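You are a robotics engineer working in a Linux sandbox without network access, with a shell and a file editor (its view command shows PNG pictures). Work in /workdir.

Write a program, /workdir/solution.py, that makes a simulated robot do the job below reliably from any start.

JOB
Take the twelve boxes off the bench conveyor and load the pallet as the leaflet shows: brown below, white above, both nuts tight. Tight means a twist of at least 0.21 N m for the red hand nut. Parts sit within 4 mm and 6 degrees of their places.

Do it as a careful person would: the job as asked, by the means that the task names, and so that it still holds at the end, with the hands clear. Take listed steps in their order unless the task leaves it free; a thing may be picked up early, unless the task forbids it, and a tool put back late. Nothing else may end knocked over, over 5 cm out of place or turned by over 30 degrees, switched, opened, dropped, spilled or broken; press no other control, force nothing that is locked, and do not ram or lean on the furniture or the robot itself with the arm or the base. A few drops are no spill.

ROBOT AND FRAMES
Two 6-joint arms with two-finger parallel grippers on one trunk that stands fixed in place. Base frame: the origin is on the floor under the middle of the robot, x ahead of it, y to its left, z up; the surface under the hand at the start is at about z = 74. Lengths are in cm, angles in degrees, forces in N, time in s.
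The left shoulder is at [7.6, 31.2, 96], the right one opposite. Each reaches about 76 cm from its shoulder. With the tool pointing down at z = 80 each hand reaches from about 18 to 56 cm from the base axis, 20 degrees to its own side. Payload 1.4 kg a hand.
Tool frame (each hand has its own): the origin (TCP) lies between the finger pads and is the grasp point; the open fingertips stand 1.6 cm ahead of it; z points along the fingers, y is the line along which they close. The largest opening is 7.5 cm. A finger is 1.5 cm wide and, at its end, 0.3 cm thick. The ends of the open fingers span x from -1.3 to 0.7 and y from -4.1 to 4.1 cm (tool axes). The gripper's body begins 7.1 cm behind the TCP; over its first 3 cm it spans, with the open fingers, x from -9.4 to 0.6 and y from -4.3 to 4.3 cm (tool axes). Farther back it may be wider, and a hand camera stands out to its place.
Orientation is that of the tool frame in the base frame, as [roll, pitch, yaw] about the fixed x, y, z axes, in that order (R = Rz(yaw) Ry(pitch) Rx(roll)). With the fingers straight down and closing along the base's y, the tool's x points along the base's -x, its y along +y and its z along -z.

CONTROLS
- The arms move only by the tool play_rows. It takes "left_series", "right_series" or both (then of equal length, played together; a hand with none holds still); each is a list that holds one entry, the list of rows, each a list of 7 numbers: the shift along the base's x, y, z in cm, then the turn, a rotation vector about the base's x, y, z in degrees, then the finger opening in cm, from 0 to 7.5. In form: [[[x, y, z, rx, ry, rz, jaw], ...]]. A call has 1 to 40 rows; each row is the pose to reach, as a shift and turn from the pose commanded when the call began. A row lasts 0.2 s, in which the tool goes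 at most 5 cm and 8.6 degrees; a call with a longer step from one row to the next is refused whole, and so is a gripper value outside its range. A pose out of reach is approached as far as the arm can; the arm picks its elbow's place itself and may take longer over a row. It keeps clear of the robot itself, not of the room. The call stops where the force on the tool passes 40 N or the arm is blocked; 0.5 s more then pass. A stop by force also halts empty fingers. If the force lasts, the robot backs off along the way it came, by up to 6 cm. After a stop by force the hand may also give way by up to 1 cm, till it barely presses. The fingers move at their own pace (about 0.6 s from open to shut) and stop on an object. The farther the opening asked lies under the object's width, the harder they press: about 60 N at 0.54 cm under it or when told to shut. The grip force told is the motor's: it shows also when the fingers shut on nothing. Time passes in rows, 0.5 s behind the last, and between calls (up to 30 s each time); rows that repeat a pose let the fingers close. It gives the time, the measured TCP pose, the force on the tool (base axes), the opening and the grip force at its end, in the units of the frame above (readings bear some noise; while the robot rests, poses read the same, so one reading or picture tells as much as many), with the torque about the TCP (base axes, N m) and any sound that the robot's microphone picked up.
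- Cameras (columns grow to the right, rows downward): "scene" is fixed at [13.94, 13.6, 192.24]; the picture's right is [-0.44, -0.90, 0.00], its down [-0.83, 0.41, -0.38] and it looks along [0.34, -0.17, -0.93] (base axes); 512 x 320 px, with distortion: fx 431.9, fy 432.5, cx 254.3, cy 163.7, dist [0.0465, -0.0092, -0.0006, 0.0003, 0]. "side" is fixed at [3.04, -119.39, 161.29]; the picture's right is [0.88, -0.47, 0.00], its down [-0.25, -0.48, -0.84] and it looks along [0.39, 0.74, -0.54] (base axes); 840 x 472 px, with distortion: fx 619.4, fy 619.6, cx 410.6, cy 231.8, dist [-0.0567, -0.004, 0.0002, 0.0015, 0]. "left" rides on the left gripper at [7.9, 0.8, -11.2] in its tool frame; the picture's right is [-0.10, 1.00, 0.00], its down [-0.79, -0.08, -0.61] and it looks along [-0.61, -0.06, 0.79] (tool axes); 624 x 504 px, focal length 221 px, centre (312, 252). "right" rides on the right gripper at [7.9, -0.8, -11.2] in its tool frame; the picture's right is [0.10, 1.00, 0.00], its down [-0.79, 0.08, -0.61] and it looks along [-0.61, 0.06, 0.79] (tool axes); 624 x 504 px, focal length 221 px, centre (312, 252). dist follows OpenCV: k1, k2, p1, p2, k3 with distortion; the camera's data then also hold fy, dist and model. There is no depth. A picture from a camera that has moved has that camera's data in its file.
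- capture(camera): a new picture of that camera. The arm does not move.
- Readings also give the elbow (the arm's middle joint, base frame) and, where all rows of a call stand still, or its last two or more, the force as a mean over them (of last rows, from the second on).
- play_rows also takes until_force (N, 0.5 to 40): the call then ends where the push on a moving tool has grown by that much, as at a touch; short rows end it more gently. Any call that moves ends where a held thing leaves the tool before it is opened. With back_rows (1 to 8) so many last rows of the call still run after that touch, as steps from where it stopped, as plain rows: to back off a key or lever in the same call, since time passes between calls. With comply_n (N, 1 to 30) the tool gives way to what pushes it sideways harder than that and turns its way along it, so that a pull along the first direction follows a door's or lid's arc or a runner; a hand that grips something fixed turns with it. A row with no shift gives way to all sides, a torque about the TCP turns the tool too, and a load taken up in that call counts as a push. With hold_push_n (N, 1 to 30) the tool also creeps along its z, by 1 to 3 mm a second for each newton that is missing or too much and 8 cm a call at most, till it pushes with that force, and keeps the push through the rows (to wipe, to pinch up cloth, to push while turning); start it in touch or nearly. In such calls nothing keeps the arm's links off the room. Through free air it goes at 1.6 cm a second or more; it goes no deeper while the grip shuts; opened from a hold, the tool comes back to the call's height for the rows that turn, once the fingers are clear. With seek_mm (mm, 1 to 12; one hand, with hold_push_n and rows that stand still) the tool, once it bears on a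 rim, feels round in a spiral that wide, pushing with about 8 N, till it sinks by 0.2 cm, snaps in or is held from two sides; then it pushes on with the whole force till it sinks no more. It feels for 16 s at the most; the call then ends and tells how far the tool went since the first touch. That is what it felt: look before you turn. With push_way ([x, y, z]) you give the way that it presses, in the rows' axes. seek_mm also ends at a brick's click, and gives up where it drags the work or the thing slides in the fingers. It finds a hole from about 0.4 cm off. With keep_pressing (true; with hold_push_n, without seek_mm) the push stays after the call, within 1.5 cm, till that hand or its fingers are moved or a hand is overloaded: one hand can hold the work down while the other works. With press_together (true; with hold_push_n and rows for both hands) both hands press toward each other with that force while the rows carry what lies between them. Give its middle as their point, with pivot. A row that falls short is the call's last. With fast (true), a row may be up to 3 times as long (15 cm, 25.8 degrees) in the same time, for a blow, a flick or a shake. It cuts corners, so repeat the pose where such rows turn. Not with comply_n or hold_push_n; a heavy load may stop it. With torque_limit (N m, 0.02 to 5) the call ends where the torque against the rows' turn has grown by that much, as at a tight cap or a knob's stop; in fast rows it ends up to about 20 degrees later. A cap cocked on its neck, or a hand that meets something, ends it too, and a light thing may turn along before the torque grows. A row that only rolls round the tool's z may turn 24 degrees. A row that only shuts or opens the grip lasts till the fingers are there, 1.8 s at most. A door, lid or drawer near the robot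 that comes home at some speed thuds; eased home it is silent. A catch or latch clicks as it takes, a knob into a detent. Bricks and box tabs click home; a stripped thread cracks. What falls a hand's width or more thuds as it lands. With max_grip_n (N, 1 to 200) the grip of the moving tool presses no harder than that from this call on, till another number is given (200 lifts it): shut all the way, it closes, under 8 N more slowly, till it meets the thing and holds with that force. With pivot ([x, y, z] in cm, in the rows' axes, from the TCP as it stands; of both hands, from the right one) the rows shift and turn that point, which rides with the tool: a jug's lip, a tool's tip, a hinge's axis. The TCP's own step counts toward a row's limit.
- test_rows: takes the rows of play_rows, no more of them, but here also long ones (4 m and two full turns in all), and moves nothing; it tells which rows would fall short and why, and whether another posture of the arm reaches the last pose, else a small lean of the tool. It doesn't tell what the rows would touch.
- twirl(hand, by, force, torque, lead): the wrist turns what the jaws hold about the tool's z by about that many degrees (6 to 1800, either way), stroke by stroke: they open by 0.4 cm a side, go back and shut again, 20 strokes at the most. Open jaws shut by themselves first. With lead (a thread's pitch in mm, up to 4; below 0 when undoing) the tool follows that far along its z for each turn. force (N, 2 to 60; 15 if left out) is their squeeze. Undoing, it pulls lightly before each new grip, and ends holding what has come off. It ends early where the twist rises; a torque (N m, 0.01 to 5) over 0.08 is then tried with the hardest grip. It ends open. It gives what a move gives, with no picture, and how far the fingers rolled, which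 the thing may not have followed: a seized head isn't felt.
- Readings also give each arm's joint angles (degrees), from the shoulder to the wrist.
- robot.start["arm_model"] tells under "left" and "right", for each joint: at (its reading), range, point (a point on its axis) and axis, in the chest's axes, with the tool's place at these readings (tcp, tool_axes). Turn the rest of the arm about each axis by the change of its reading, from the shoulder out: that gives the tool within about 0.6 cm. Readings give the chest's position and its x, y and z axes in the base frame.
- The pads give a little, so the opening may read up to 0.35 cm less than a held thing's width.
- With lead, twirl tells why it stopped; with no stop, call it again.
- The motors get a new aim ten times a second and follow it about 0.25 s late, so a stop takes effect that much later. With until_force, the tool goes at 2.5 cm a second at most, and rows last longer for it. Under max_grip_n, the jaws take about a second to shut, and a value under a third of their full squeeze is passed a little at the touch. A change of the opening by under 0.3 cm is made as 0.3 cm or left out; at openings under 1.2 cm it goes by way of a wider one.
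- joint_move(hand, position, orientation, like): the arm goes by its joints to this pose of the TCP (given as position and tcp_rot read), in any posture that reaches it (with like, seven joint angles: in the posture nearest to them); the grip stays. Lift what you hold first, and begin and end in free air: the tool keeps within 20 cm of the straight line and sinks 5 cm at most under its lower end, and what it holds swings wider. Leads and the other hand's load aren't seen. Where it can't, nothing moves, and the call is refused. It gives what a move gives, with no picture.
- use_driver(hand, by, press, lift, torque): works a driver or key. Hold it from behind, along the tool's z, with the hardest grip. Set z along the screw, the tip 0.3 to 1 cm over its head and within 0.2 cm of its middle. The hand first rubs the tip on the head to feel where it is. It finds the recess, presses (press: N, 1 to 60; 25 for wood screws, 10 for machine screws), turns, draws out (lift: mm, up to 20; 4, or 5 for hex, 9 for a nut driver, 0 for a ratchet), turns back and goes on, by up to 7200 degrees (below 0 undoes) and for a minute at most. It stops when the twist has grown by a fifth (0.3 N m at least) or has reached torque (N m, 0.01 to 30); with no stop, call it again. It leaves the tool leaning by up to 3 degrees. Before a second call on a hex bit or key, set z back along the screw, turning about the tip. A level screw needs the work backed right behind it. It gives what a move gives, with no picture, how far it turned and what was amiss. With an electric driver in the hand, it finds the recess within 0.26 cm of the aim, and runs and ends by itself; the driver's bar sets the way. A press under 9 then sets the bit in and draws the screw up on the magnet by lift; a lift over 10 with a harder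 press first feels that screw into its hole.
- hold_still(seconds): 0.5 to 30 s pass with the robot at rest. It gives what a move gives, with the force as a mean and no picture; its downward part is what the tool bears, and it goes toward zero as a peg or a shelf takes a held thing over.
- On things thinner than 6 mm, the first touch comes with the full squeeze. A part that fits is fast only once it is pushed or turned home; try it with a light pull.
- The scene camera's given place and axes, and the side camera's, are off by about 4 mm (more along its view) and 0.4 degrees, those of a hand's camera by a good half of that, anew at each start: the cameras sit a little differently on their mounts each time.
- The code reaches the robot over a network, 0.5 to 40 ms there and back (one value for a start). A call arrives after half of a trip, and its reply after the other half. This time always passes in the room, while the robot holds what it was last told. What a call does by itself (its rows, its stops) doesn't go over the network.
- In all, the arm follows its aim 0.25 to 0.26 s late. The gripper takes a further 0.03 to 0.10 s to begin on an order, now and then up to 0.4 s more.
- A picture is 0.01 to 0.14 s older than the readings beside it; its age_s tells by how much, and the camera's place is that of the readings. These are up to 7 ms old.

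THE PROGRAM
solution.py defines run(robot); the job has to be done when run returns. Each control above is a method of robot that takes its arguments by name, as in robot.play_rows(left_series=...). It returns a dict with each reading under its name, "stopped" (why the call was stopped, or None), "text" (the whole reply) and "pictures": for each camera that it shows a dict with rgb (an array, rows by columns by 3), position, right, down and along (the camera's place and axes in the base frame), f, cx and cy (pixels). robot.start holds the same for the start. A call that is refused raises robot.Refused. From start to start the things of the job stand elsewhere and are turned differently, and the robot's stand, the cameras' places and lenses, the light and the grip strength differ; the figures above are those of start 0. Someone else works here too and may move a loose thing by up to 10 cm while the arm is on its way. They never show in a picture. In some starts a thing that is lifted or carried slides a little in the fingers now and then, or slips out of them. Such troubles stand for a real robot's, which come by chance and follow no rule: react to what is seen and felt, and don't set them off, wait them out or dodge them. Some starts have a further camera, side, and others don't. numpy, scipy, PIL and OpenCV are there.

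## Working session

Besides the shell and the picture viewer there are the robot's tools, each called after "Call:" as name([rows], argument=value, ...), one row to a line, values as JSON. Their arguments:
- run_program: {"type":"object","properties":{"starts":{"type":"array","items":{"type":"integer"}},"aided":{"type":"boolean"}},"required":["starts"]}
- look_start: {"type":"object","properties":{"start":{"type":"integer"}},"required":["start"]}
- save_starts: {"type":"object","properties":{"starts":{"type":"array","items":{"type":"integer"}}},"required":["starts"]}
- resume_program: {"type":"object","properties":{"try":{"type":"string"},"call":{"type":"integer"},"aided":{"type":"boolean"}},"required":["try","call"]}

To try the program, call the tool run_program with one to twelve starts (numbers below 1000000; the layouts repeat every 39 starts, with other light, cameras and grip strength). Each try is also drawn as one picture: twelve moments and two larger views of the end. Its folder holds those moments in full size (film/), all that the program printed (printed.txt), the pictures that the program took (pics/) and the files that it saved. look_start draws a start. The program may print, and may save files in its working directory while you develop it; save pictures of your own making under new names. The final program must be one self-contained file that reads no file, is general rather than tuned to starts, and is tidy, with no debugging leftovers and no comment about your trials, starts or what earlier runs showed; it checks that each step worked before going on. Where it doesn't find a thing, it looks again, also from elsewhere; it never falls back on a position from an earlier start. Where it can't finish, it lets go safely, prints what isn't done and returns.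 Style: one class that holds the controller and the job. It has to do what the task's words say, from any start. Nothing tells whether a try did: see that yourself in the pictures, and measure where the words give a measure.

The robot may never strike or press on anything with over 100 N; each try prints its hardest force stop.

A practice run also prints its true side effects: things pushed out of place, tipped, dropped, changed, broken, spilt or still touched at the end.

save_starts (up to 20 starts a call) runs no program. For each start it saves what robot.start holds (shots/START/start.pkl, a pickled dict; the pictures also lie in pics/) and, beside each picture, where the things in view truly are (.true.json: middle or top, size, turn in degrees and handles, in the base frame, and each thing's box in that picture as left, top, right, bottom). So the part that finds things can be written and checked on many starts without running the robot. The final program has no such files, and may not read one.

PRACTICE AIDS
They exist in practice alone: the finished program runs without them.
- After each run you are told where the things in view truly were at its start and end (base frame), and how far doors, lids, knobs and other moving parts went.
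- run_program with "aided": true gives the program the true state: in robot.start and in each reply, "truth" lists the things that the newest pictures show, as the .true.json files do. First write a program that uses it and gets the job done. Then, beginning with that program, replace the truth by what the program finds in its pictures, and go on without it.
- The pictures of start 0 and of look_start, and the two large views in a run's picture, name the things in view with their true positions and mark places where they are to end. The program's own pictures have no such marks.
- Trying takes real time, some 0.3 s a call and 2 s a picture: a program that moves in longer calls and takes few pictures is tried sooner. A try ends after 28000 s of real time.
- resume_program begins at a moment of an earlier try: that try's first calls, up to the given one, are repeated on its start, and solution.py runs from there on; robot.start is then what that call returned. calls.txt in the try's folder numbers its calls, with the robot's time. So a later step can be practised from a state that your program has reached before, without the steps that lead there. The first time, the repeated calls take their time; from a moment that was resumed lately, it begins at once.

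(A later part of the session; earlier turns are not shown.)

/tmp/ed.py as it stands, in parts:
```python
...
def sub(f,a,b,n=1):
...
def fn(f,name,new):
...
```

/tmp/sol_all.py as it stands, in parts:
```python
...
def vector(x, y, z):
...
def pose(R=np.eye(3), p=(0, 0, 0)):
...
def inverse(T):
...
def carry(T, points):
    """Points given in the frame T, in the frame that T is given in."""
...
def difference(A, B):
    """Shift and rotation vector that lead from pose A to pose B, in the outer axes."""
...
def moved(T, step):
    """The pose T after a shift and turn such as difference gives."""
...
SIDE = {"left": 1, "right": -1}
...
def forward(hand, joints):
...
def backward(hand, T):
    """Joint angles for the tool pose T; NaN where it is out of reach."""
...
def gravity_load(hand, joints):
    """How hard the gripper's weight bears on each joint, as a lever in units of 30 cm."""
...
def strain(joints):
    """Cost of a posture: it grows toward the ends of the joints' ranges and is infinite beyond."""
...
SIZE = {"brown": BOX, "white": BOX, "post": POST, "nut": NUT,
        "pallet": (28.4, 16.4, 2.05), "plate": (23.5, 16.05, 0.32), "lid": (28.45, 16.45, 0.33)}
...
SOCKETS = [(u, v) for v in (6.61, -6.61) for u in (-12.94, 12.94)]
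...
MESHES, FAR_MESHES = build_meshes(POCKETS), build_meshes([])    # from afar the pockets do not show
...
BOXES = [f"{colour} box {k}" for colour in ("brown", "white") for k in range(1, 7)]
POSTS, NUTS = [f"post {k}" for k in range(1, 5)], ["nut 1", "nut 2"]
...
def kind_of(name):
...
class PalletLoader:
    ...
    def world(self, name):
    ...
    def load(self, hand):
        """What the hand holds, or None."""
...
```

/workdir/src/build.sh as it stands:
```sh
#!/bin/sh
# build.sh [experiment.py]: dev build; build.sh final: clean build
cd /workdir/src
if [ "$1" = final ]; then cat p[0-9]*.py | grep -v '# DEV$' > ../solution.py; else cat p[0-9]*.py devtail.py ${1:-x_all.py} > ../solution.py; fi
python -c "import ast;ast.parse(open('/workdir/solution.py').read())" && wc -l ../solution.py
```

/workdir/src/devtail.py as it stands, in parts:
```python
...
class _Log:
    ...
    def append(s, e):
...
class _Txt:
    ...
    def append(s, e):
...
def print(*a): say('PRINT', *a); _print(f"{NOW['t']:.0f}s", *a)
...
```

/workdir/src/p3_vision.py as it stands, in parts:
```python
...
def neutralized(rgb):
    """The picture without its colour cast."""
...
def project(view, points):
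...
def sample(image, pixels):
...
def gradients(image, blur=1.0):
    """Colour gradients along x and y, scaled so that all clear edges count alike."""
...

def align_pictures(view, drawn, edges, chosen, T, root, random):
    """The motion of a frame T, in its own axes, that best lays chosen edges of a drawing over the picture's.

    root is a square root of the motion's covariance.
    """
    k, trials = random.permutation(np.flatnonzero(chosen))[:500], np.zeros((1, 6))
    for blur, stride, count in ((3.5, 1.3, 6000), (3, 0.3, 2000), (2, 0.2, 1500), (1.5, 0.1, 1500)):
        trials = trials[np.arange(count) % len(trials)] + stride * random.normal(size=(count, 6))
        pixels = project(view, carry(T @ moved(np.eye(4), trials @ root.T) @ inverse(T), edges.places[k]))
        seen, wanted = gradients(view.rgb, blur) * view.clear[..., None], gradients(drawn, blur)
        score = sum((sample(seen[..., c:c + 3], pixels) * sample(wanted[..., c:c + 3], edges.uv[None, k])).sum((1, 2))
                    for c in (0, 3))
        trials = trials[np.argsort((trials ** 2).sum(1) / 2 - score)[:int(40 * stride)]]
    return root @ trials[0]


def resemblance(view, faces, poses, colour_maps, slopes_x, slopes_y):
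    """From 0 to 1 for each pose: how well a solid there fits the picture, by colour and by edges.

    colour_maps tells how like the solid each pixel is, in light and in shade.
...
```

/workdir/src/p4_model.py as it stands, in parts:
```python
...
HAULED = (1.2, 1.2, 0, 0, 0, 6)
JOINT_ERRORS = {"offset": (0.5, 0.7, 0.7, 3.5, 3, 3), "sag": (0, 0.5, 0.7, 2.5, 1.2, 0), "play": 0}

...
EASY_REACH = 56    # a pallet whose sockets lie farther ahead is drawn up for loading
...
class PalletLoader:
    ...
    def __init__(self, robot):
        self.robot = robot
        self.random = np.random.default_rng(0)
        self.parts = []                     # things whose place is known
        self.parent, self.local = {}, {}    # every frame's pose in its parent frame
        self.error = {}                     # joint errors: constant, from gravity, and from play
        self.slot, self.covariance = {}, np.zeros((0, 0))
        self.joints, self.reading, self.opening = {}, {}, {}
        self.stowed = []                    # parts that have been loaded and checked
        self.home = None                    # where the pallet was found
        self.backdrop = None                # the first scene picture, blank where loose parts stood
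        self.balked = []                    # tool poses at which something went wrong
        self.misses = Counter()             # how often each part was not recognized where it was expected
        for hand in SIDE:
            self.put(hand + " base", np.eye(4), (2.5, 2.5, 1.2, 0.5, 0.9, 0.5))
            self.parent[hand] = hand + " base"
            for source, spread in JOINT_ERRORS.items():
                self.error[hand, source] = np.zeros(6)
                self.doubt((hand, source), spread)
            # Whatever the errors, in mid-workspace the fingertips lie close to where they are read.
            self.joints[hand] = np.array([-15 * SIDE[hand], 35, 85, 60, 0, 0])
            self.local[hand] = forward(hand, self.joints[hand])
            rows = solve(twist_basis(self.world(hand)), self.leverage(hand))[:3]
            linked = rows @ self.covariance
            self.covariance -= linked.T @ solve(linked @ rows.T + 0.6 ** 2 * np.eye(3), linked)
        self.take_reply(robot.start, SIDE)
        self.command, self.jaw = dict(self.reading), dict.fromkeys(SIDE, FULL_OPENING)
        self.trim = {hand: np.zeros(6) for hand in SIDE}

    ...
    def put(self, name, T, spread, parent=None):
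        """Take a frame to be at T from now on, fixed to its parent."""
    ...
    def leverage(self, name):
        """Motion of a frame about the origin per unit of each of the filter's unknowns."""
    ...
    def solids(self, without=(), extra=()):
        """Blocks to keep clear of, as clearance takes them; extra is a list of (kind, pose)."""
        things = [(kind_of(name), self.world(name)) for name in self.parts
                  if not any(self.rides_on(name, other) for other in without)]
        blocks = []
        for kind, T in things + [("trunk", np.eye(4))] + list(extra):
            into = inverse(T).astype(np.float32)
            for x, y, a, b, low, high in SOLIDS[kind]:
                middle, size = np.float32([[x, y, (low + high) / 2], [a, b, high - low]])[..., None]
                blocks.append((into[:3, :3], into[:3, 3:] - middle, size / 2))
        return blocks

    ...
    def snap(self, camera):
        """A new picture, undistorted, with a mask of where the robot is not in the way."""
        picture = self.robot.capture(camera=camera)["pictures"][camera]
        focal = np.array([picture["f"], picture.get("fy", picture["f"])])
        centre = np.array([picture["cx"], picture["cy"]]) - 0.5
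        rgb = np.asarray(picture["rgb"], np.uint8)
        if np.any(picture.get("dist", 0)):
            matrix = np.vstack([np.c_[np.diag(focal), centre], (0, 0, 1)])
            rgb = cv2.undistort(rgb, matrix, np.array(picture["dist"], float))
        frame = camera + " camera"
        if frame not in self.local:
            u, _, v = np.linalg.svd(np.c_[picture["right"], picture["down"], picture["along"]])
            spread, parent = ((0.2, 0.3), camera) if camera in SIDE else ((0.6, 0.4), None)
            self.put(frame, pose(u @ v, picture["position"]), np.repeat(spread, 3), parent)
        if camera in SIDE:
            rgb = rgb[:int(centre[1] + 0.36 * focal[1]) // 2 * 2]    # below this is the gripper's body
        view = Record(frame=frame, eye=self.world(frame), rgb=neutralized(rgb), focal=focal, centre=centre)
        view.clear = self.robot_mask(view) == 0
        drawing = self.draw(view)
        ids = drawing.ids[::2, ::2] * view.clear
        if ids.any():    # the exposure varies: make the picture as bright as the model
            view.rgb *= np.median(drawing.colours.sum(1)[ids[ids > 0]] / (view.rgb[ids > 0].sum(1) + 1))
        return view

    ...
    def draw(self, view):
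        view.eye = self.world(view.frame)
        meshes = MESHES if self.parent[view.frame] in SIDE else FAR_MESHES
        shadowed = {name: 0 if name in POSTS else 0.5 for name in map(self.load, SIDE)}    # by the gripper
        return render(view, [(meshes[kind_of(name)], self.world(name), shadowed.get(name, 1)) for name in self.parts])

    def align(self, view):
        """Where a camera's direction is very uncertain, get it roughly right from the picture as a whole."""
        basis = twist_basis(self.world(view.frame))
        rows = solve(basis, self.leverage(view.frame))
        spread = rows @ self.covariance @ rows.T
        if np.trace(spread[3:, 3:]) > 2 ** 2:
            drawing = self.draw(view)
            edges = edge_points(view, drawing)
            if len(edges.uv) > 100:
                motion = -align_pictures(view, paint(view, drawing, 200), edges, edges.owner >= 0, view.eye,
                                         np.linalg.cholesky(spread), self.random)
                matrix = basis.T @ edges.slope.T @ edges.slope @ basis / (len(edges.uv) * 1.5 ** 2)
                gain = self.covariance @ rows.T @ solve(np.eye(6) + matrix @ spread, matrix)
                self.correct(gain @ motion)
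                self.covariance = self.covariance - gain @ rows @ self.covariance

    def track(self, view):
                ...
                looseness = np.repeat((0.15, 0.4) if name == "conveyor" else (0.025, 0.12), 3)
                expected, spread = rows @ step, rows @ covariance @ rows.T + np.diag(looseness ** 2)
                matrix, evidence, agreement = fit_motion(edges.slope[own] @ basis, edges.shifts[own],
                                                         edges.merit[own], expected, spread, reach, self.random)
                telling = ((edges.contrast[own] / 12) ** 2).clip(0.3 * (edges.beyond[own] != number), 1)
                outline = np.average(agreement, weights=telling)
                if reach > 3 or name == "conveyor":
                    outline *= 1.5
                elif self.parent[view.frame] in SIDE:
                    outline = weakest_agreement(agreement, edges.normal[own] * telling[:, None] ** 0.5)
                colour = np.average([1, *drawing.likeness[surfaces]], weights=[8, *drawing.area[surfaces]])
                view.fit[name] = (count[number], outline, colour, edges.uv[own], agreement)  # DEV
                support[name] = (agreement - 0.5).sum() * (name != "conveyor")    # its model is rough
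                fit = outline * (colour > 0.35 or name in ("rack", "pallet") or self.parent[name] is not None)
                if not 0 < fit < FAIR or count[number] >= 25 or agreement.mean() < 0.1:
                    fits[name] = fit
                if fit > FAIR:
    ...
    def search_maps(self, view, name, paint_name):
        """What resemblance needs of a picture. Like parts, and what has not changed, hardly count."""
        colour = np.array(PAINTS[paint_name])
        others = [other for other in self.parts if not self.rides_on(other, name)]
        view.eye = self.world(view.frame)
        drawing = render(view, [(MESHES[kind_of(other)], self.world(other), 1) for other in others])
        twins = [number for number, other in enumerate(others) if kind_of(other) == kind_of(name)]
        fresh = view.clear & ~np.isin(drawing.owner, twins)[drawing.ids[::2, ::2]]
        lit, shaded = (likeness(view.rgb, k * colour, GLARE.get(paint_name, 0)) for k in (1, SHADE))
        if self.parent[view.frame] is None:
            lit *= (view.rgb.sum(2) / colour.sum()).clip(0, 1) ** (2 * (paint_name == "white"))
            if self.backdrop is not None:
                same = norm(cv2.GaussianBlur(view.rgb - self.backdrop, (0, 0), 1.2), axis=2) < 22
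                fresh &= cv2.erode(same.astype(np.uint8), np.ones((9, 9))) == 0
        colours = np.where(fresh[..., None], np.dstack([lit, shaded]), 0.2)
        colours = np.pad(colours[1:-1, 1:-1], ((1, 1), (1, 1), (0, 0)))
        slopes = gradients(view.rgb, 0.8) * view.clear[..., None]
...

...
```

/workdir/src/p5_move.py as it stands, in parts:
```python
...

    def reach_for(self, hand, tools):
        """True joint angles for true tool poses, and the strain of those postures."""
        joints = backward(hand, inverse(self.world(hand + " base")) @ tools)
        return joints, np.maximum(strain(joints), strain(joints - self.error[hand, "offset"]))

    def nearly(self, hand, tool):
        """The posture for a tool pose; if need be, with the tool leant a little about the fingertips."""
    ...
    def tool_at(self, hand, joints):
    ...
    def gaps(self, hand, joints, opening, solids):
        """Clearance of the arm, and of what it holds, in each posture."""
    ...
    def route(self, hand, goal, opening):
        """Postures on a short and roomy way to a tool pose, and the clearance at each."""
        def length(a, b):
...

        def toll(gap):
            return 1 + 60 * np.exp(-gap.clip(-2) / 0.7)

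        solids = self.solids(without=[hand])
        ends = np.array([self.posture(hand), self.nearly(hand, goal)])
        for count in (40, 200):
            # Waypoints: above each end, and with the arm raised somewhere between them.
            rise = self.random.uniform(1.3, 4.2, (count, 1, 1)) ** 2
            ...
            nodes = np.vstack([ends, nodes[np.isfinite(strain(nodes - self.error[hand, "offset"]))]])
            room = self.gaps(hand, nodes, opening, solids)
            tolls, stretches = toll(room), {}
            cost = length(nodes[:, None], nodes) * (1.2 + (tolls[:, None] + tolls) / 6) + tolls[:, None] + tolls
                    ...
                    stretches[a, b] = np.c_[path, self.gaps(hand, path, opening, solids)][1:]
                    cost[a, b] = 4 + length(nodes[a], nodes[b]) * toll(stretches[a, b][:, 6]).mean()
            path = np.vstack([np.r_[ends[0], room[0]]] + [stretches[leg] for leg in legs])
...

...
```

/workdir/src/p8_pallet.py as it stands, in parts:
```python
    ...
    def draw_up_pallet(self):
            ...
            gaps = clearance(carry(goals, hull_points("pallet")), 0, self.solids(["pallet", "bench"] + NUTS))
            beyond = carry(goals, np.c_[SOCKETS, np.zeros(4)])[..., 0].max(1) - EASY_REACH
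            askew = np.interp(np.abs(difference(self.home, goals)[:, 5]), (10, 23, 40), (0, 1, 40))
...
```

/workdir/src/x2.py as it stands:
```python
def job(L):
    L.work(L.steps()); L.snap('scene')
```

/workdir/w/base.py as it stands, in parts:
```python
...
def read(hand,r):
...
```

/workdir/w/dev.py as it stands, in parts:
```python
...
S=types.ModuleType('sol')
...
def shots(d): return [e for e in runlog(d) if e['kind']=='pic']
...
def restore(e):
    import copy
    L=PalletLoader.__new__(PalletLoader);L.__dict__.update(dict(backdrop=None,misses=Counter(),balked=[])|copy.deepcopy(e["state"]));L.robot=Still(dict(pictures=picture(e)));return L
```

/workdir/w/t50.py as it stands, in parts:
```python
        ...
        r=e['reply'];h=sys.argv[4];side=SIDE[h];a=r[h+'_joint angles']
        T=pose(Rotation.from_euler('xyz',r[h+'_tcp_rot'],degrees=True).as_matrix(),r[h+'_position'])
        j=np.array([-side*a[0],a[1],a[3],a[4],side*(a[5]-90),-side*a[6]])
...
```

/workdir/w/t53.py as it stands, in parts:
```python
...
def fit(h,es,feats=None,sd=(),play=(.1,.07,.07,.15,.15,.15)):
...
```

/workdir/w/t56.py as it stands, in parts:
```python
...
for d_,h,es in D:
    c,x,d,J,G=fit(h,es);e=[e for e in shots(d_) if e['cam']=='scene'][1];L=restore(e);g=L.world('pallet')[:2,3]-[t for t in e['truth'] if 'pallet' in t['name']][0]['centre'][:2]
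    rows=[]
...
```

```bash
cd /workdir/w; sed -i "s/if e\['cam'\]=='scene'\]\[1\]/if e['cam']=='scene' and e['n']>16][0]/" t56.py; python t56.py
```

```text
024_start1 right [-0.05 -0.96] 0.0/-0.3:0.0#67 -0.6/-0.7:0.1#256 -1.0/-0.9:0.0#295 -1.2/-1.5:0.1#52 -1.2/-1.6:0.0#162 -1.3/-1.3:-0.0#519 -1.4/-2.0:0.1#176 -1.7/-1.8:0.0#545
024_start13 left [0.57 0.17] -1.0/-0.2:0.0#160 -1.2/-0.4:0.0#155 -1.8/-1.0:0.0#171 -1.8/-0.9:-0.1#287 -2.3/-1.4:0.1#343 -2.4/-1.4:-0.1#328 -3.7/-2.9:0.0#334 -3.8/-3.1:0.1#120
024_start13 right [0.57 0.17] -1.3/-0.4:0.0#620 -1.4/-0.6:-0.0#244 -1.6/-0.8:-0.1#469 -1.7/-0.9:0.0#276 -2.0/-1.3:-0.0#260 -2.1/-1.5:0.0#382 -2.2/-1.8:0.1#74 -2.3/-1.6:-0.0#227
024_start17 left [-0.95  0.82] 0.3/-0.6:-0.1#173 0.3/-0.6:-0.4#64 0.3/-0.5:-0.2#92 0.2/-0.6:-0.2#101 0.2/-0.8:0.0#414 0.1/-0.9:-0.1#434 0.1/-0.9:-0.1#400 0.1/-1.0:-0.1#304
024_start17 right [-0.95  0.82] -1.2/-0.9:0.1#444 -1.8/-1.4:-0.0#767 -2.8/-2.5:0.1#316 -3.3/-2.8:-0.0#799 -3.5/-3.1:0.1#308 -3.6/-3.2:0.0#343 -3.7/-3.1:-0.1#88 -3.9/-3.3:0.0#587
024_start19 left [-1.34 -1.01] -0.9/-0.3:0.0#224 -1.4/-0.9:0.1#139 -1.8/-1.1:0.1#238 -2.1/-1.6:0.1#433 -2.5/-2.0:0.0#369 -2.6/-2.0:-0.0#419 -2.7/-2.2:0.1#165 -2.9/-2.4:0.1#362
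024_start19 right [-1.34 -1.01] -1.3/-0.4:0.0#613 -1.4/-0.4:-0.1#303 -1.5/-0.6:0.0#344 -1.6/-0.6:-0.0#112 -2.2/-1.3:0.0#311 -2.2/-1.3:0.0#338 -2.3/-1.3:-0.1#352 -2.3/-1.1:-0.0#551
024_start3 left [ 0.56 -0.64] -0.5/-0.5:0.0#259 -0.6/-0.4:0.1#416 -0.7/-0.6:0.1#89 -0.7/-0.6:0.0#338 -0.8/-0.6:0.0#304 -0.9/-0.8:-0.0#253 -0.9/-0.7:0.0#127 -1.0/-0.9:0.0#135
024_start3 right [ 0.56 -0.64] -0.5/-0.6:0.0#321 -1.0/-1.1:0.0#315 -1.9/-1.7:-0.0#104 -1.9/-1.8:-0.0#308 -2.1/-2.0:0.0#150 -2.5/-2.4:-0.1#110 -3.8/-3.6:-0.1#342 -3.9/-3.7:0.0#272
024_start51 left [ 0.29 -0.21] -1.1/-0.2:0.0#223 -1.2/-0.3:-0.1#77 -1.4/-0.5:-0.0#218 -1.4/-0.6:-0.0#232 -1.4/-0.7:0.0#130 -1.6/-0.8:0.0#84 -1.8/-1.0:-0.0#208 -2.0/-1.3:0.0#124
024_start51 right [ 0.29 -0.21] -1.9/-0.3:-0.1#478 -2.1/-0.5:-0.2#375 -2.3/-0.9:-0.0#368 -2.4/-0.8:0.0#421 -2.5/-1.0:-0.0#382 -2.5/-1.1:-0.1#446 -2.9/-1.6:0.1#511 -3.1/-1.6:-0.0#242
024_start7 left [ 1.04 -0.83] 0.0/-0.9:-1.1#154 0.0/-0.7:-1.5#253 -0.1/-1.3:-0.2#314 -0.4/-1.6:-0.0#322 -0.5/-2.0:0.0#324 -0.8/-2.2:-0.1#92 -0.9/-2.3:-0.0#125 -1.6/-3.3:0.1#164
024_start7 right [ 1.04 -0.83] -0.6/-0.7:-0.0#382 -0.7/-0.5:-0.0#609 -1.0/-0.8:-0.0#236 -1.0/-1.0:-0.0#464 -1.1/-1.1:0.0#391 -1.4/-1.4:0.1#196 -1.4/-1.0:-0.0#364 -1.5/-1.0:-0.0#51
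025_start29 left [-0.54 -0.4 ] -0.1/-0.4:-0.1#133 -0.5/-0.9:-0.0#139 -4.7/-5.4:0.0#168 -5.6/-6.4:0.0#127 -5.7/-6.3:-0.0#175 -6.8/-7.5:0.0#8 -7.1/-7.8:0.0#195 -7.2/-7.8:0.0#188
025_start29 right [-0.54 -0.4 ] 0.6/-0.4:-0.7#105 0.5/-0.9:-0.4#99 0.2/-0.5:-0.8#69 0.1/-0.9:-0.6#62 -1.2/-2.4:-0.1#56 -1.2/-2.6:0.0#97 -3.4/-4.7:0.0#123 -3.4/-5.3:1.3#107
```

```bash
cd /workdir/w; cat > t57.py <<'E'
from t53 import *
M=[]
for d_,h,es in D:
    if (d_,h) in (('025_start29','right'),('024_start7','left'),('024_start17','left')): es=[e for e in es if e['j'][2]>42 and e['n']!=107]
    c,x,d,J,G=fit(h,es);sh=shots(d_);e=[e for e in sh if e['cam']=='scene' and e['n']>16][0]
    P=[t for t in e['truth'] if 'pallet' in t['name']][0];L0=restore(e);L=restore(sh[-1])
    K=es[-1]['rack']@inverse(L0.world('rack'))
    A=[];B=[]
    for n in L0.parts:
        if n in BOXES+POSTS+NUTS:
            p=carry(K@L0.world(n),np.array([[0,0,SIZE[kind_of(n)][2]/2]]))[0];q=min((np.array(t['centre']) for t in e['truth']),key=lambda q:norm(q-p))
            if norm(q-p)<2.2: A.append(p);B.append(q)
    A,B=np.array(A),np.array(B);R=Rotation.align_vectors(B-B.mean(0),A-A.mean(0))[0].as_matrix();Gg=pose(R,B.mean(0)-R@A.mean(0))
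    st=pickle.load(open(glob.glob(f'/workdir/shots/{int(d_.split("start")[1])%39}/start.pkl')[0],'rb'))
    j0=backward(h,pose(Rotation.from_euler('xyz',st[h+'_tcp_rot'],degrees=True).as_matrix(),st[h+'_position']))
    M.append((d_,h,x,Gg,j0));print(d_,h,len(A),(B-A).mean(0),difference(np.eye(4),Gg)[3:],'true base rot',difference(np.eye(4),Gg@moved(np.eye(4),x[:6]))[3:],j0.round())
pickle.dump(M,open('arms.pkl','wb'))
def err(m,j):
    _,h,x,Gg,_=m;j=np.array(j,float);return (Gg@moved(np.eye(4),x[:6])@forward(h,j+x[6:12]+x[12:18]*gravity_load(h,j)))[:3,3]-forward(h,j)[:3,3]
def rep(name,f):
    E=np.array([err(m,f(m))*(1,SIDE[m[1]],1) for m in M]);print(name,E.mean(0),E.std(0))
rep('start',lambda m:m[4])
for sw in (-40,-15,0,20):
  for sh,el in ((10,120),(35,85),(50,60)): rep((sw,sh),lambda m:[sw*SIDE[m[1]],sh,el,180-sh-el,0,0])
E
python t57.py
```

```text
024_start1 right 14 [-0.19  0.8   0.15] [0.51 0.12 0.26] true base rot [-0.03 -1.21 -0.02] [-2. 16. 89. 74.  0. -2.]
024_start13 left 14 [-0.58 -0.34 -0.27] [-0.06  0.84 -0.11] true base rot [ 0.15 -0.48 -0.24] [ 30.   6. 102.  72.   1.  30.]
024_start13 right 14 [-0.58 -0.34 -0.28] [-0.09  0.81 -0.08] true base rot [-0.1  -1.02 -0.19] [26.  8. 85. 87.  0. 26.]
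024_start17 left 14 [ 0.91 -0.88 -0.01] [-0.03 -0.1  -0.15] true base rot [ 0.01 -0.79 -0.41] [37.  4. 96. 80.  1. 37.]
024_start17 right 14 [ 0.91 -0.88 -0.01] [-0.02 -0.11 -0.14] true base rot [-0.15 -0.87 -0.18] [34. 21. 82. 76. -0. 34.]
024_start19 left 14 [1.27 0.77 0.51] [0.88 0.2  0.1 ] true base rot [ 0.14 -0.5  -0.23] [ 27.   5. 103.  72.   1.  27.]
024_start19 right 14 [1.26 0.74 0.5 ] [0.84 0.16 0.13] true base rot [ 0.22 -1.27 -0.01] [19. 17. 88. 75. -0. 19.]
024_start3 left 14 [-0.22  0.45  0.26] [ 0.41 -0.1  -0.56] true base rot [ 0.31 -0.12 -0.12] [-17.  15.  90.  74.  -0. -17.]
024_start3 right 14 [-0.22  0.45  0.27] [ 0.41 -0.11 -0.55] true base rot [ 0.22 -0.76 -0.46] [33. 19. 86. 76.  0. 33.]
024_start51 left 14 [-0.25  0.1   0.04] [ 0.11  0.33 -0.11] true base rot [ 0.29 -0.77  0.07] [ 37.   5. 103.  72.   1.  37.]
024_start51 right 14 [-0.25  0.1   0.04] [ 0.11  0.33 -0.12] true base rot [ 0.19 -0.96  0.02] [30. 15. 91. 75.  0. 30.]
024_start7 left 14 [-0.87  0.78  0.3 ] [ 0.07 -0.31 -0.22] true base rot [ 0.24 -0.74 -0.41] [ 30.   5. 103.  72.   1.  30.]
024_start7 right 14 [-0.87  0.78  0.29] [ 0.06 -0.33 -0.24] true base rot [-0.03 -0.5  -0.14] [30. 13. 93. 74.  0. 30.]
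025_start29 left 14 [0.39 0.14 0.34] [0.77 0.13 0.12] true base rot [ 0.49 -0.68  0.08] [ 31.   5. 103.  72.   1.  31.]
025_start29 right 14 [0.38 0.14 0.31] [0.7  0.08 0.12] true base rot [ 0.31 -0.57  0.29] [18. 16. 90. 74.  0. 18.]
start [-0.1   0.03  0.12] [0.12 0.4  0.26]
(-40, 10) [0.11 0.2  0.03] [0.33 0.64 0.18]
(-40, 35) [ 0.09  0.22 -0.07] [0.29 0.61 0.1 ]
(-40, 50) [ 0.08  0.23 -0.14] [0.27 0.6  0.08]
(-15, 10) [0.01 0.19 0.11] [0.12 0.32 0.19]
(-15, 35) [-0.01  0.19  0.04] [0.1  0.28 0.11]
(-15, 50) [-0.03  0.2  -0.01] [0.08 0.27 0.08]
(0, 10) [-0.05  0.16  0.12] [0.08 0.13 0.21]
(0, 35) [-0.07  0.16  0.07] [0.07 0.08 0.14]
(0, 50) [-0.08  0.15  0.02] [0.07 0.08 0.11]
(20, 10) [-0.11  0.11  0.11] [0.09 0.26 0.24]
(20, 35) [-0.13  0.09  0.05] [0.09 0.28 0.18]
(20, 50) [-0.14  0.08  0.  ] [0.09 0.3  0.16]
```

```bash
cd /workdir/w; grep -n "self.parent\[view.frame\]\|trunk\|JOINT_ERRORS" ../src/p*.py | cut -c1-170; cat > e1.py <<'E'
from ed import *
sub('p4_model.py','''JOINT_ERRORS = {"offset": (0.5, 0.7, 0.7, 3.5, 3, 3), "sag": (0, 0.5, 0.7, 2.5, 1.2, 0), "play": 0}''',
'''JOINT_ERRORS = {"offset": (0.5, 0.7, 0.7, 3.5, 3, 3), "sag": (0, 0.5, 0.5, 2, 2, 0), "play": 0}''')
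sub('p4_model.py','''        for hand in SIDE:
            self.put(hand + " base", np.eye(4), (2.5, 2.5, 1.2, 0.5, 0.9, 0.5))
''','''        self.put("trunk", np.eye(4), (0, 0, 0.4, 0.6, 0.6, 0))    # the model takes the bench to be level
        for hand in SIDE:
            self.put(hand + " base", np.eye(4), (4, 4, 2, 0.25, 0.9, 0.25), "trunk")
''')
sub('p4_model.py','''np.array([-15 * SIDE[hand], 35, 85, 60, 0, 0])''','''np.array([0, 45, 70, 65, 0, 0])''')
sub('p4_model.py','''self.leverage(hand))[:3]''','''self.leverage(hand) - self.leverage("trunk"))[:3]''')
sub('p4_model.py','''0.6 ** 2 * np.eye(3)''','''0.17 ** 2 * np.eye(3)''')
sub('p4_model.py','''[("trunk", np.eye(4))]''','''[("trunk", self.world("trunk"))]''')
sub('p4_model.py','''((0.6, 0.4), None)''','''((0.5, 0.4), "trunk")''')
sub('p4_model.py','''        view = Record(frame=frame, eye=self.world(frame), rgb=neutralized(rgb), focal=focal, centre=centre)
''','''        view = Record(frame=frame, eye=self.world(frame), far=camera not in SIDE,
                      rgb=neutralized(rgb), focal=focal, centre=centre)
''')
sub('p4_model.py','MESHES if self.parent[view.frame] in SIDE else FAR_MESHES','FAR_MESHES if view.far else MESHES')
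sub('p4_model.py','elif self.parent[view.frame] in SIDE:','elif not view.far:')
sub('p4_model.py','if self.parent[view.frame] is None:','if view.far:',2)
fn('p5_move.py','reach_for','''
    def reach_for(self, hand, tools):
        """Postures for true tool poses, and their strain. A pose has to be in reach both truly and as it is read."""
        joints, plain = (backward(hand, inverse(self.world(frame)) @ tools) for frame in (hand + " base", "trunk"))
        return joints, np.maximum(strain(plain), strain(joints - self.error[hand, "offset"]))
''')
sub('p8_pallet.py','''beyond = carry(goals, np.c_[SOCKETS, np.zeros(4)])[..., 0].max(1) - EASY_REACH''','''sockets = carry(inverse(self.world("trunk")) @ goals, np.c_[SOCKETS, np.zeros(4)])
            beyond = sockets[..., 0].max(1) - EASY_REACH''')
fn('p3_vision.py','align_pictures','''
def align_pictures(view, drawn, edges, chosen, T, root, random):
    """The motion of a frame T, in its own axes, that best lays chosen edges of a drawing over the picture's.

    root is a square root of the motion's covariance.
    """
    def overlap(motions):
        pixels = project(view, carry(T @ moved(np.eye(4), motions) @ inverse(T), edges.places[k]))
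        return sum((sample(s, pixels) * w).sum((1, 2)) for s, w in zip(seen, wanted))

    k, trials = random.permutation(np.flatnonzero(chosen))[:500], np.zeros((1, 6))
    for blur, stride, count in ((3.5, 1.3, 6000), (3, 0.3, 2000), (2, 0.2, 1500), (1.5, 0.1, 1500)):
        trials = trials[np.arange(count) % len(trials)] + stride * random.normal(size=(count, 6))
        seen = [layers * view.clear[..., None] for layers in np.dsplit(gradients(view.rgb, blur), 2)]
        wanted = [sample(layers, edges.uv[None, k]) for layers in np.dsplit(gradients(drawn, blur), 2)]
        score = np.concatenate([overlap(batch @ root.T) for batch in np.split(trials, count // 500)])
        trials = trials[np.argsort((trials ** 2).sum(1) / 2 - score)[:int(40 * stride)]]
    return root @ trials[0]
''')
E
python e1.py; cat t31.py | head -30; ls
```

```text
../src/p2_parts.py:131:SOLIDS["trunk"] = [(0, 0, 32.6, 90, 60, 85.3), (0, 0, 23.5, 70, 60, 98), (0, 0, 24, 24, 0, 170)]
../src/p4_model.py:14:JOINT_ERRORS = {"offset": (0.5, 0.7, 0.7, 3.5, 3, 3), "sag": (0, 0.5, 0.7, 2.5, 1.2, 0), "play": 0}
../src/p4_model.py:81:            for source, spread in JOINT_ERRORS.items():
../src/p4_model.py:181:        for kind, T in things + [("trunk", np.eye(4))] + list(extra):
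../src/p4_model.py:230:            if self.parent[view.frame] == hand:
../src/p4_model.py:247:        meshes = MESHES if self.parent[view.frame] in SIDE else FAR_MESHES
../src/p4_model.py:294:                elif self.parent[view.frame] in SIDE:
../src/p4_model.py:337:        if self.parent[view.frame] is None:
../src/p4_model.py:392:            if self.parent[view.frame] is None:    # from afar a nut or a post shows too few edges to judge by
../src/p5_move.py:142:        """Put an arm beside the trunk. A move by joints makes its commanded pose known again."""
../src/p7_hands.py:51:            self.doubt((hand, "offset"), share * np.array(JOINT_ERRORS["offset"]))
from t30 import *
for s in map(int,sys.argv[1:]):
    try: L=loaded(s)
    except Exception as e: print(s,e);continue
    go(L,L.steps()[8:-1]);print(s,L.world('pallet')[:2,3],*L.out,flush=True)
a.png
arms.pkl
b.png
base.py
c.png
cal.py
cal0.pkl
cal1.pkl
cal2.pkl
cal2.py
cal3.py
dev.py
dry.py
e1.py
e2.py
e3.py
e4.py
ed.py
err.py
fr.py
free.pkl
free_024_start1.pkl
free_024_start13.pkl
free_024_start17.pkl
free_024_start19.pkl
free_024_start3.pkl
free_024_start51.pkl
free_024_start7.pkl
free_025_start29.pkl
i1.pkl
i2.pkl
kin0.py
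lg
mkres.py
mkworlds.py
mock.py
o1.txt
o2.txt
pk.py
rp.py
rq.py
rz.py
slim.py
t1.py
t10.py
t11.py
t12.py
t13.py
t14.py
t15.py
t16.py
t17.py
t18.py
t19.py
t2.py
t20.py
t21.py
t22.py
t23.py
t24.py
t25.py
t3.py
t30.py
t31.py
t32.py
t33.py
t34.py
t35.py
t36.py
t37.py
t38.py
t39.py
t4.py
t40.py
t41.py
t42.py
t43.py
t44.py
t45.py
t46.py
t5.py
t50.py
t51.py
t52.py
t53.py
t54.py
t55.py
t56.py
t57.py
t6.py
t7.py
t8.py
t9.py
tr.py
verd0.pkl
verd1.pkl
view.py
vis.py
worlds.pkl
```

```bash
cd /workdir/w; rm -f t[0-9].py t1[0-9].py; cat > e1.py <<'E'
from ed import *
sub('p4_model.py','(0, 0, 0.4, 0.6, 0.6, 0))','(2, 2, 0.4, 0.6, 0.6, 1))')
sub('p5_move.py','''        def toll(gap):
            return 1 + 60 * np.exp(-gap.clip(-2) / 0.7)
''','''        def toll(joints, gap):
            height = forward(hand, joints)[:, 2, 3] - forward(hand, ends)[:, 2, 3].max()
            return 1 + 60 * np.exp(-gap.clip(-2) / 0.7) + bool(self.load(hand)) * (height.clip(0) / KK) ** 2
''')
sub('p5_move.py','"""Postures on a short and roomy way to a tool pose, and the clearance at each."""','"""Postures on a short and roomy way to a tool pose, and the clearance at each. Loads are kept low."""')
sub('p5_move.py','toll(room)','toll(nodes, room)')
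sub('p5_move.py','toll(stretches[a, b][:, 6])','toll(path[1:], stretches[a, b][:, 6])')
E
python e1.py
sed -i 's/;L.robot=Still(dict(pictures=picture(e)));return L/;L.robot=Still(dict(pictures=picture(e)))\n    if "trunk" not in L.local: L.put("trunk",np.eye(4),0)\n    return L/' dev.py
cat > t58.py <<'E'
from dev import *
S.say=lambda *a:0
cases=[]
for d in ['024_start1','024_start13','024_start51']:
    sh=shots(d)
    for a,b in zip(sh,sh[1:]):
        h=a['cam']
        if h==b['cam'] and h in SIDE:
            A,B=restore(a),restore(b)
            if A.load(h) and B.load(h) and norm(A.world(h)[:3,3]-B.world(h)[:3,3])>8: cases.append((A,h,B.world(h)))
for KK in (1e6,8,5):
    S.KK=KK;r=[];t=time.time()
    for A,h,g in cases:
        p,gp=A.route(h,g,A.opening[h]);z=A.tool_at(h,p)[:,:3,3];r.append((z[:,2].max(),np.sort(gp)[len(gp)//4],norm(np.diff(z,axis=0),axis=1).sum()))
    print(KK,len(r),np.mean(r,0),np.max(r,0),np.min(r,0),time.time()-t)
E
python t58.py
```

```text
1000000.0 71 [100.7    2.88  51.88] [119.98   4.17  96.67] [80.2   1.29 10.9 ] 8.84144139289856
8 71 [97.11  2.72 47.01] [114.74   4.16  88.92] [79.89  1.57 10.86] 29.704458951950073
5 71 [95.58  2.55 44.1 ] [111.51   3.82  80.15] [80.16  1.6  10.8 ] 44.26221489906311
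```

```bash
cd /workdir/w; cat > e1.py <<'E'
from ed import *
s=open('../src/p5_move.py').read();a=s.index("            # Waypoints: above");b=s.index("            room = self.gaps(hand, nodes")
sub('p5_move.py',s[a:b],'''            # Waypoints: above each end, above the direct way, and on it with the whole arm raised.
            shares = vector(0, 1, self.random.uniform(-0.2, 1.2, count).clip(0, 1))
            direct = ends[0] + shares[..., None] * (ends[1] - ends[0])
            rise = self.random.uniform(1.3, 4.2, (count, 1, 1)) ** 2
            away = rise * self.random.normal((0, 0, 1), (0.3, 0.3, 0), (count, 3, 3))
            away[:3] = vector(0, 0, [[3], [7], [12]])
            above, effort = self.reach_for(hand, pose(p=away) @ self.tool_at(hand, direct))
            raised = direct[:, 2] + self.random.uniform((-6, -40, -20, -20, -8, -8), (6, 0, 25, 10, 8, 8), (count, 6))
            usable = np.isfinite(self.reach_for(hand, self.tool_at(hand, raised))[1] + strain(raised))
            nodes = np.vstack([ends, above[np.isfinite(effort)], raised[usable]])
''')
E
python e1.py; python t58.py
```

```text
1000000.0 71 [99.12  2.77 47.81] [126.7    3.81  90.93] [79.97  1.48 10.63] 11.804736137390137
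8 71 [96.52  2.74 45.41] [109.2    3.96  87.58] [79.89  1.53 10.41] 39.03472638130188
5 71 [95.57  2.58 43.62] [108.84   3.6   75.22] [79.88  1.35 10.44] 110.42828130722046
```

```bash
cd /workdir/w; cat > e1.py <<'E'
from ed import *
sub('p5_move.py','''        def toll(joints, gap):
            height = forward(hand, joints)[:, 2, 3] - forward(hand, ends)[:, 2, 3].max()
            return 1 + 60 * np.exp(-gap.clip(-2) / 0.7) + bool(self.load(hand)) * (height.clip(0) / KK) ** 2
''','''        def toll(gap):
            return 1 + 60 * np.exp(-gap.clip(-2) / 0.7)

        def height_toll(joints):
            height = forward(hand, joints)[:, 2, 3] - forward(hand, ends)[:, 2, 3].max()
            return bool(self.load(hand)) * height.clip(0) / KK
''')
sub('p5_move.py','''            tolls, stretches = toll(nodes, room), {}
            cost = length(nodes[:, None], nodes) * (1.2 + (tolls[:, None] + tolls) / 6) + tolls[:, None] + tolls
''','''            tolls, rates, stretches = toll(room), 0.6 + toll(room) / 6 + height_toll(nodes) / 2, {}
            cost = length(nodes[:, None], nodes) * (rates[:, None] + rates) + tolls[:, None] + tolls
''')
sub('p5_move.py','''                    cost[a, b] = 4 + length(nodes[a], nodes[b]) * toll(path[1:], stretches[a, b][:, 6]).mean()
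''','''                    rate = np.mean(toll(stretches[a, b][:, 6]) + height_toll(path[1:]))
                    cost[a, b] = 4 + length(nodes[a], nodes[b]) * rate
''')
E
python e1.py; sed -i 's/(1e6,8,5)/(8,4)/' t58.py; python t58.py
```

```text
8 71 [96.64  2.62 44.83] [109.64   4.07  81.62] [79.97  1.48 10.63] 29.51853108406067
4 71 [95.91  2.57 44.43] [109.2    3.54  88.8 ] [79.89  1.53 10.41] 37.473954916000366
```

```bash
cd /workdir/src; sed -i 's| / KK$| / 5|' p5_move.py; grep -n KK p*.py; ./build.sh x2.py; cd ../w; timeout 500 python dry.py 3 16
```

```text
1897 ../solution.py
3 HR-4:2 HR-2:3 b1L12 b4R8 b5L5 b2L21 w3~L8 w5~L8 b6L23 b3L43 peR6 w1L6 w5R6 w3L5 w4R7 w2L4 w6L31 p1L4 p4R14 p2L4 p3R4 ldR11 n1R7 n2R5 SR7/180/t4 SR17/90/t28 HR8:10 (30s)
16 n2~R26 HR-8:2 b4R7 b5R3 b1L15 b2R19 b3L18 b6R21 peR5 w4R4 w1R8 w2L9 w5R10 w3L9 w6R23 p1L7 p3R13 p2L4 p4R2 ldR6 n2R5 n1R5 SR11/135/t20 SR7/180/t0 HR8:12 (17s)
```

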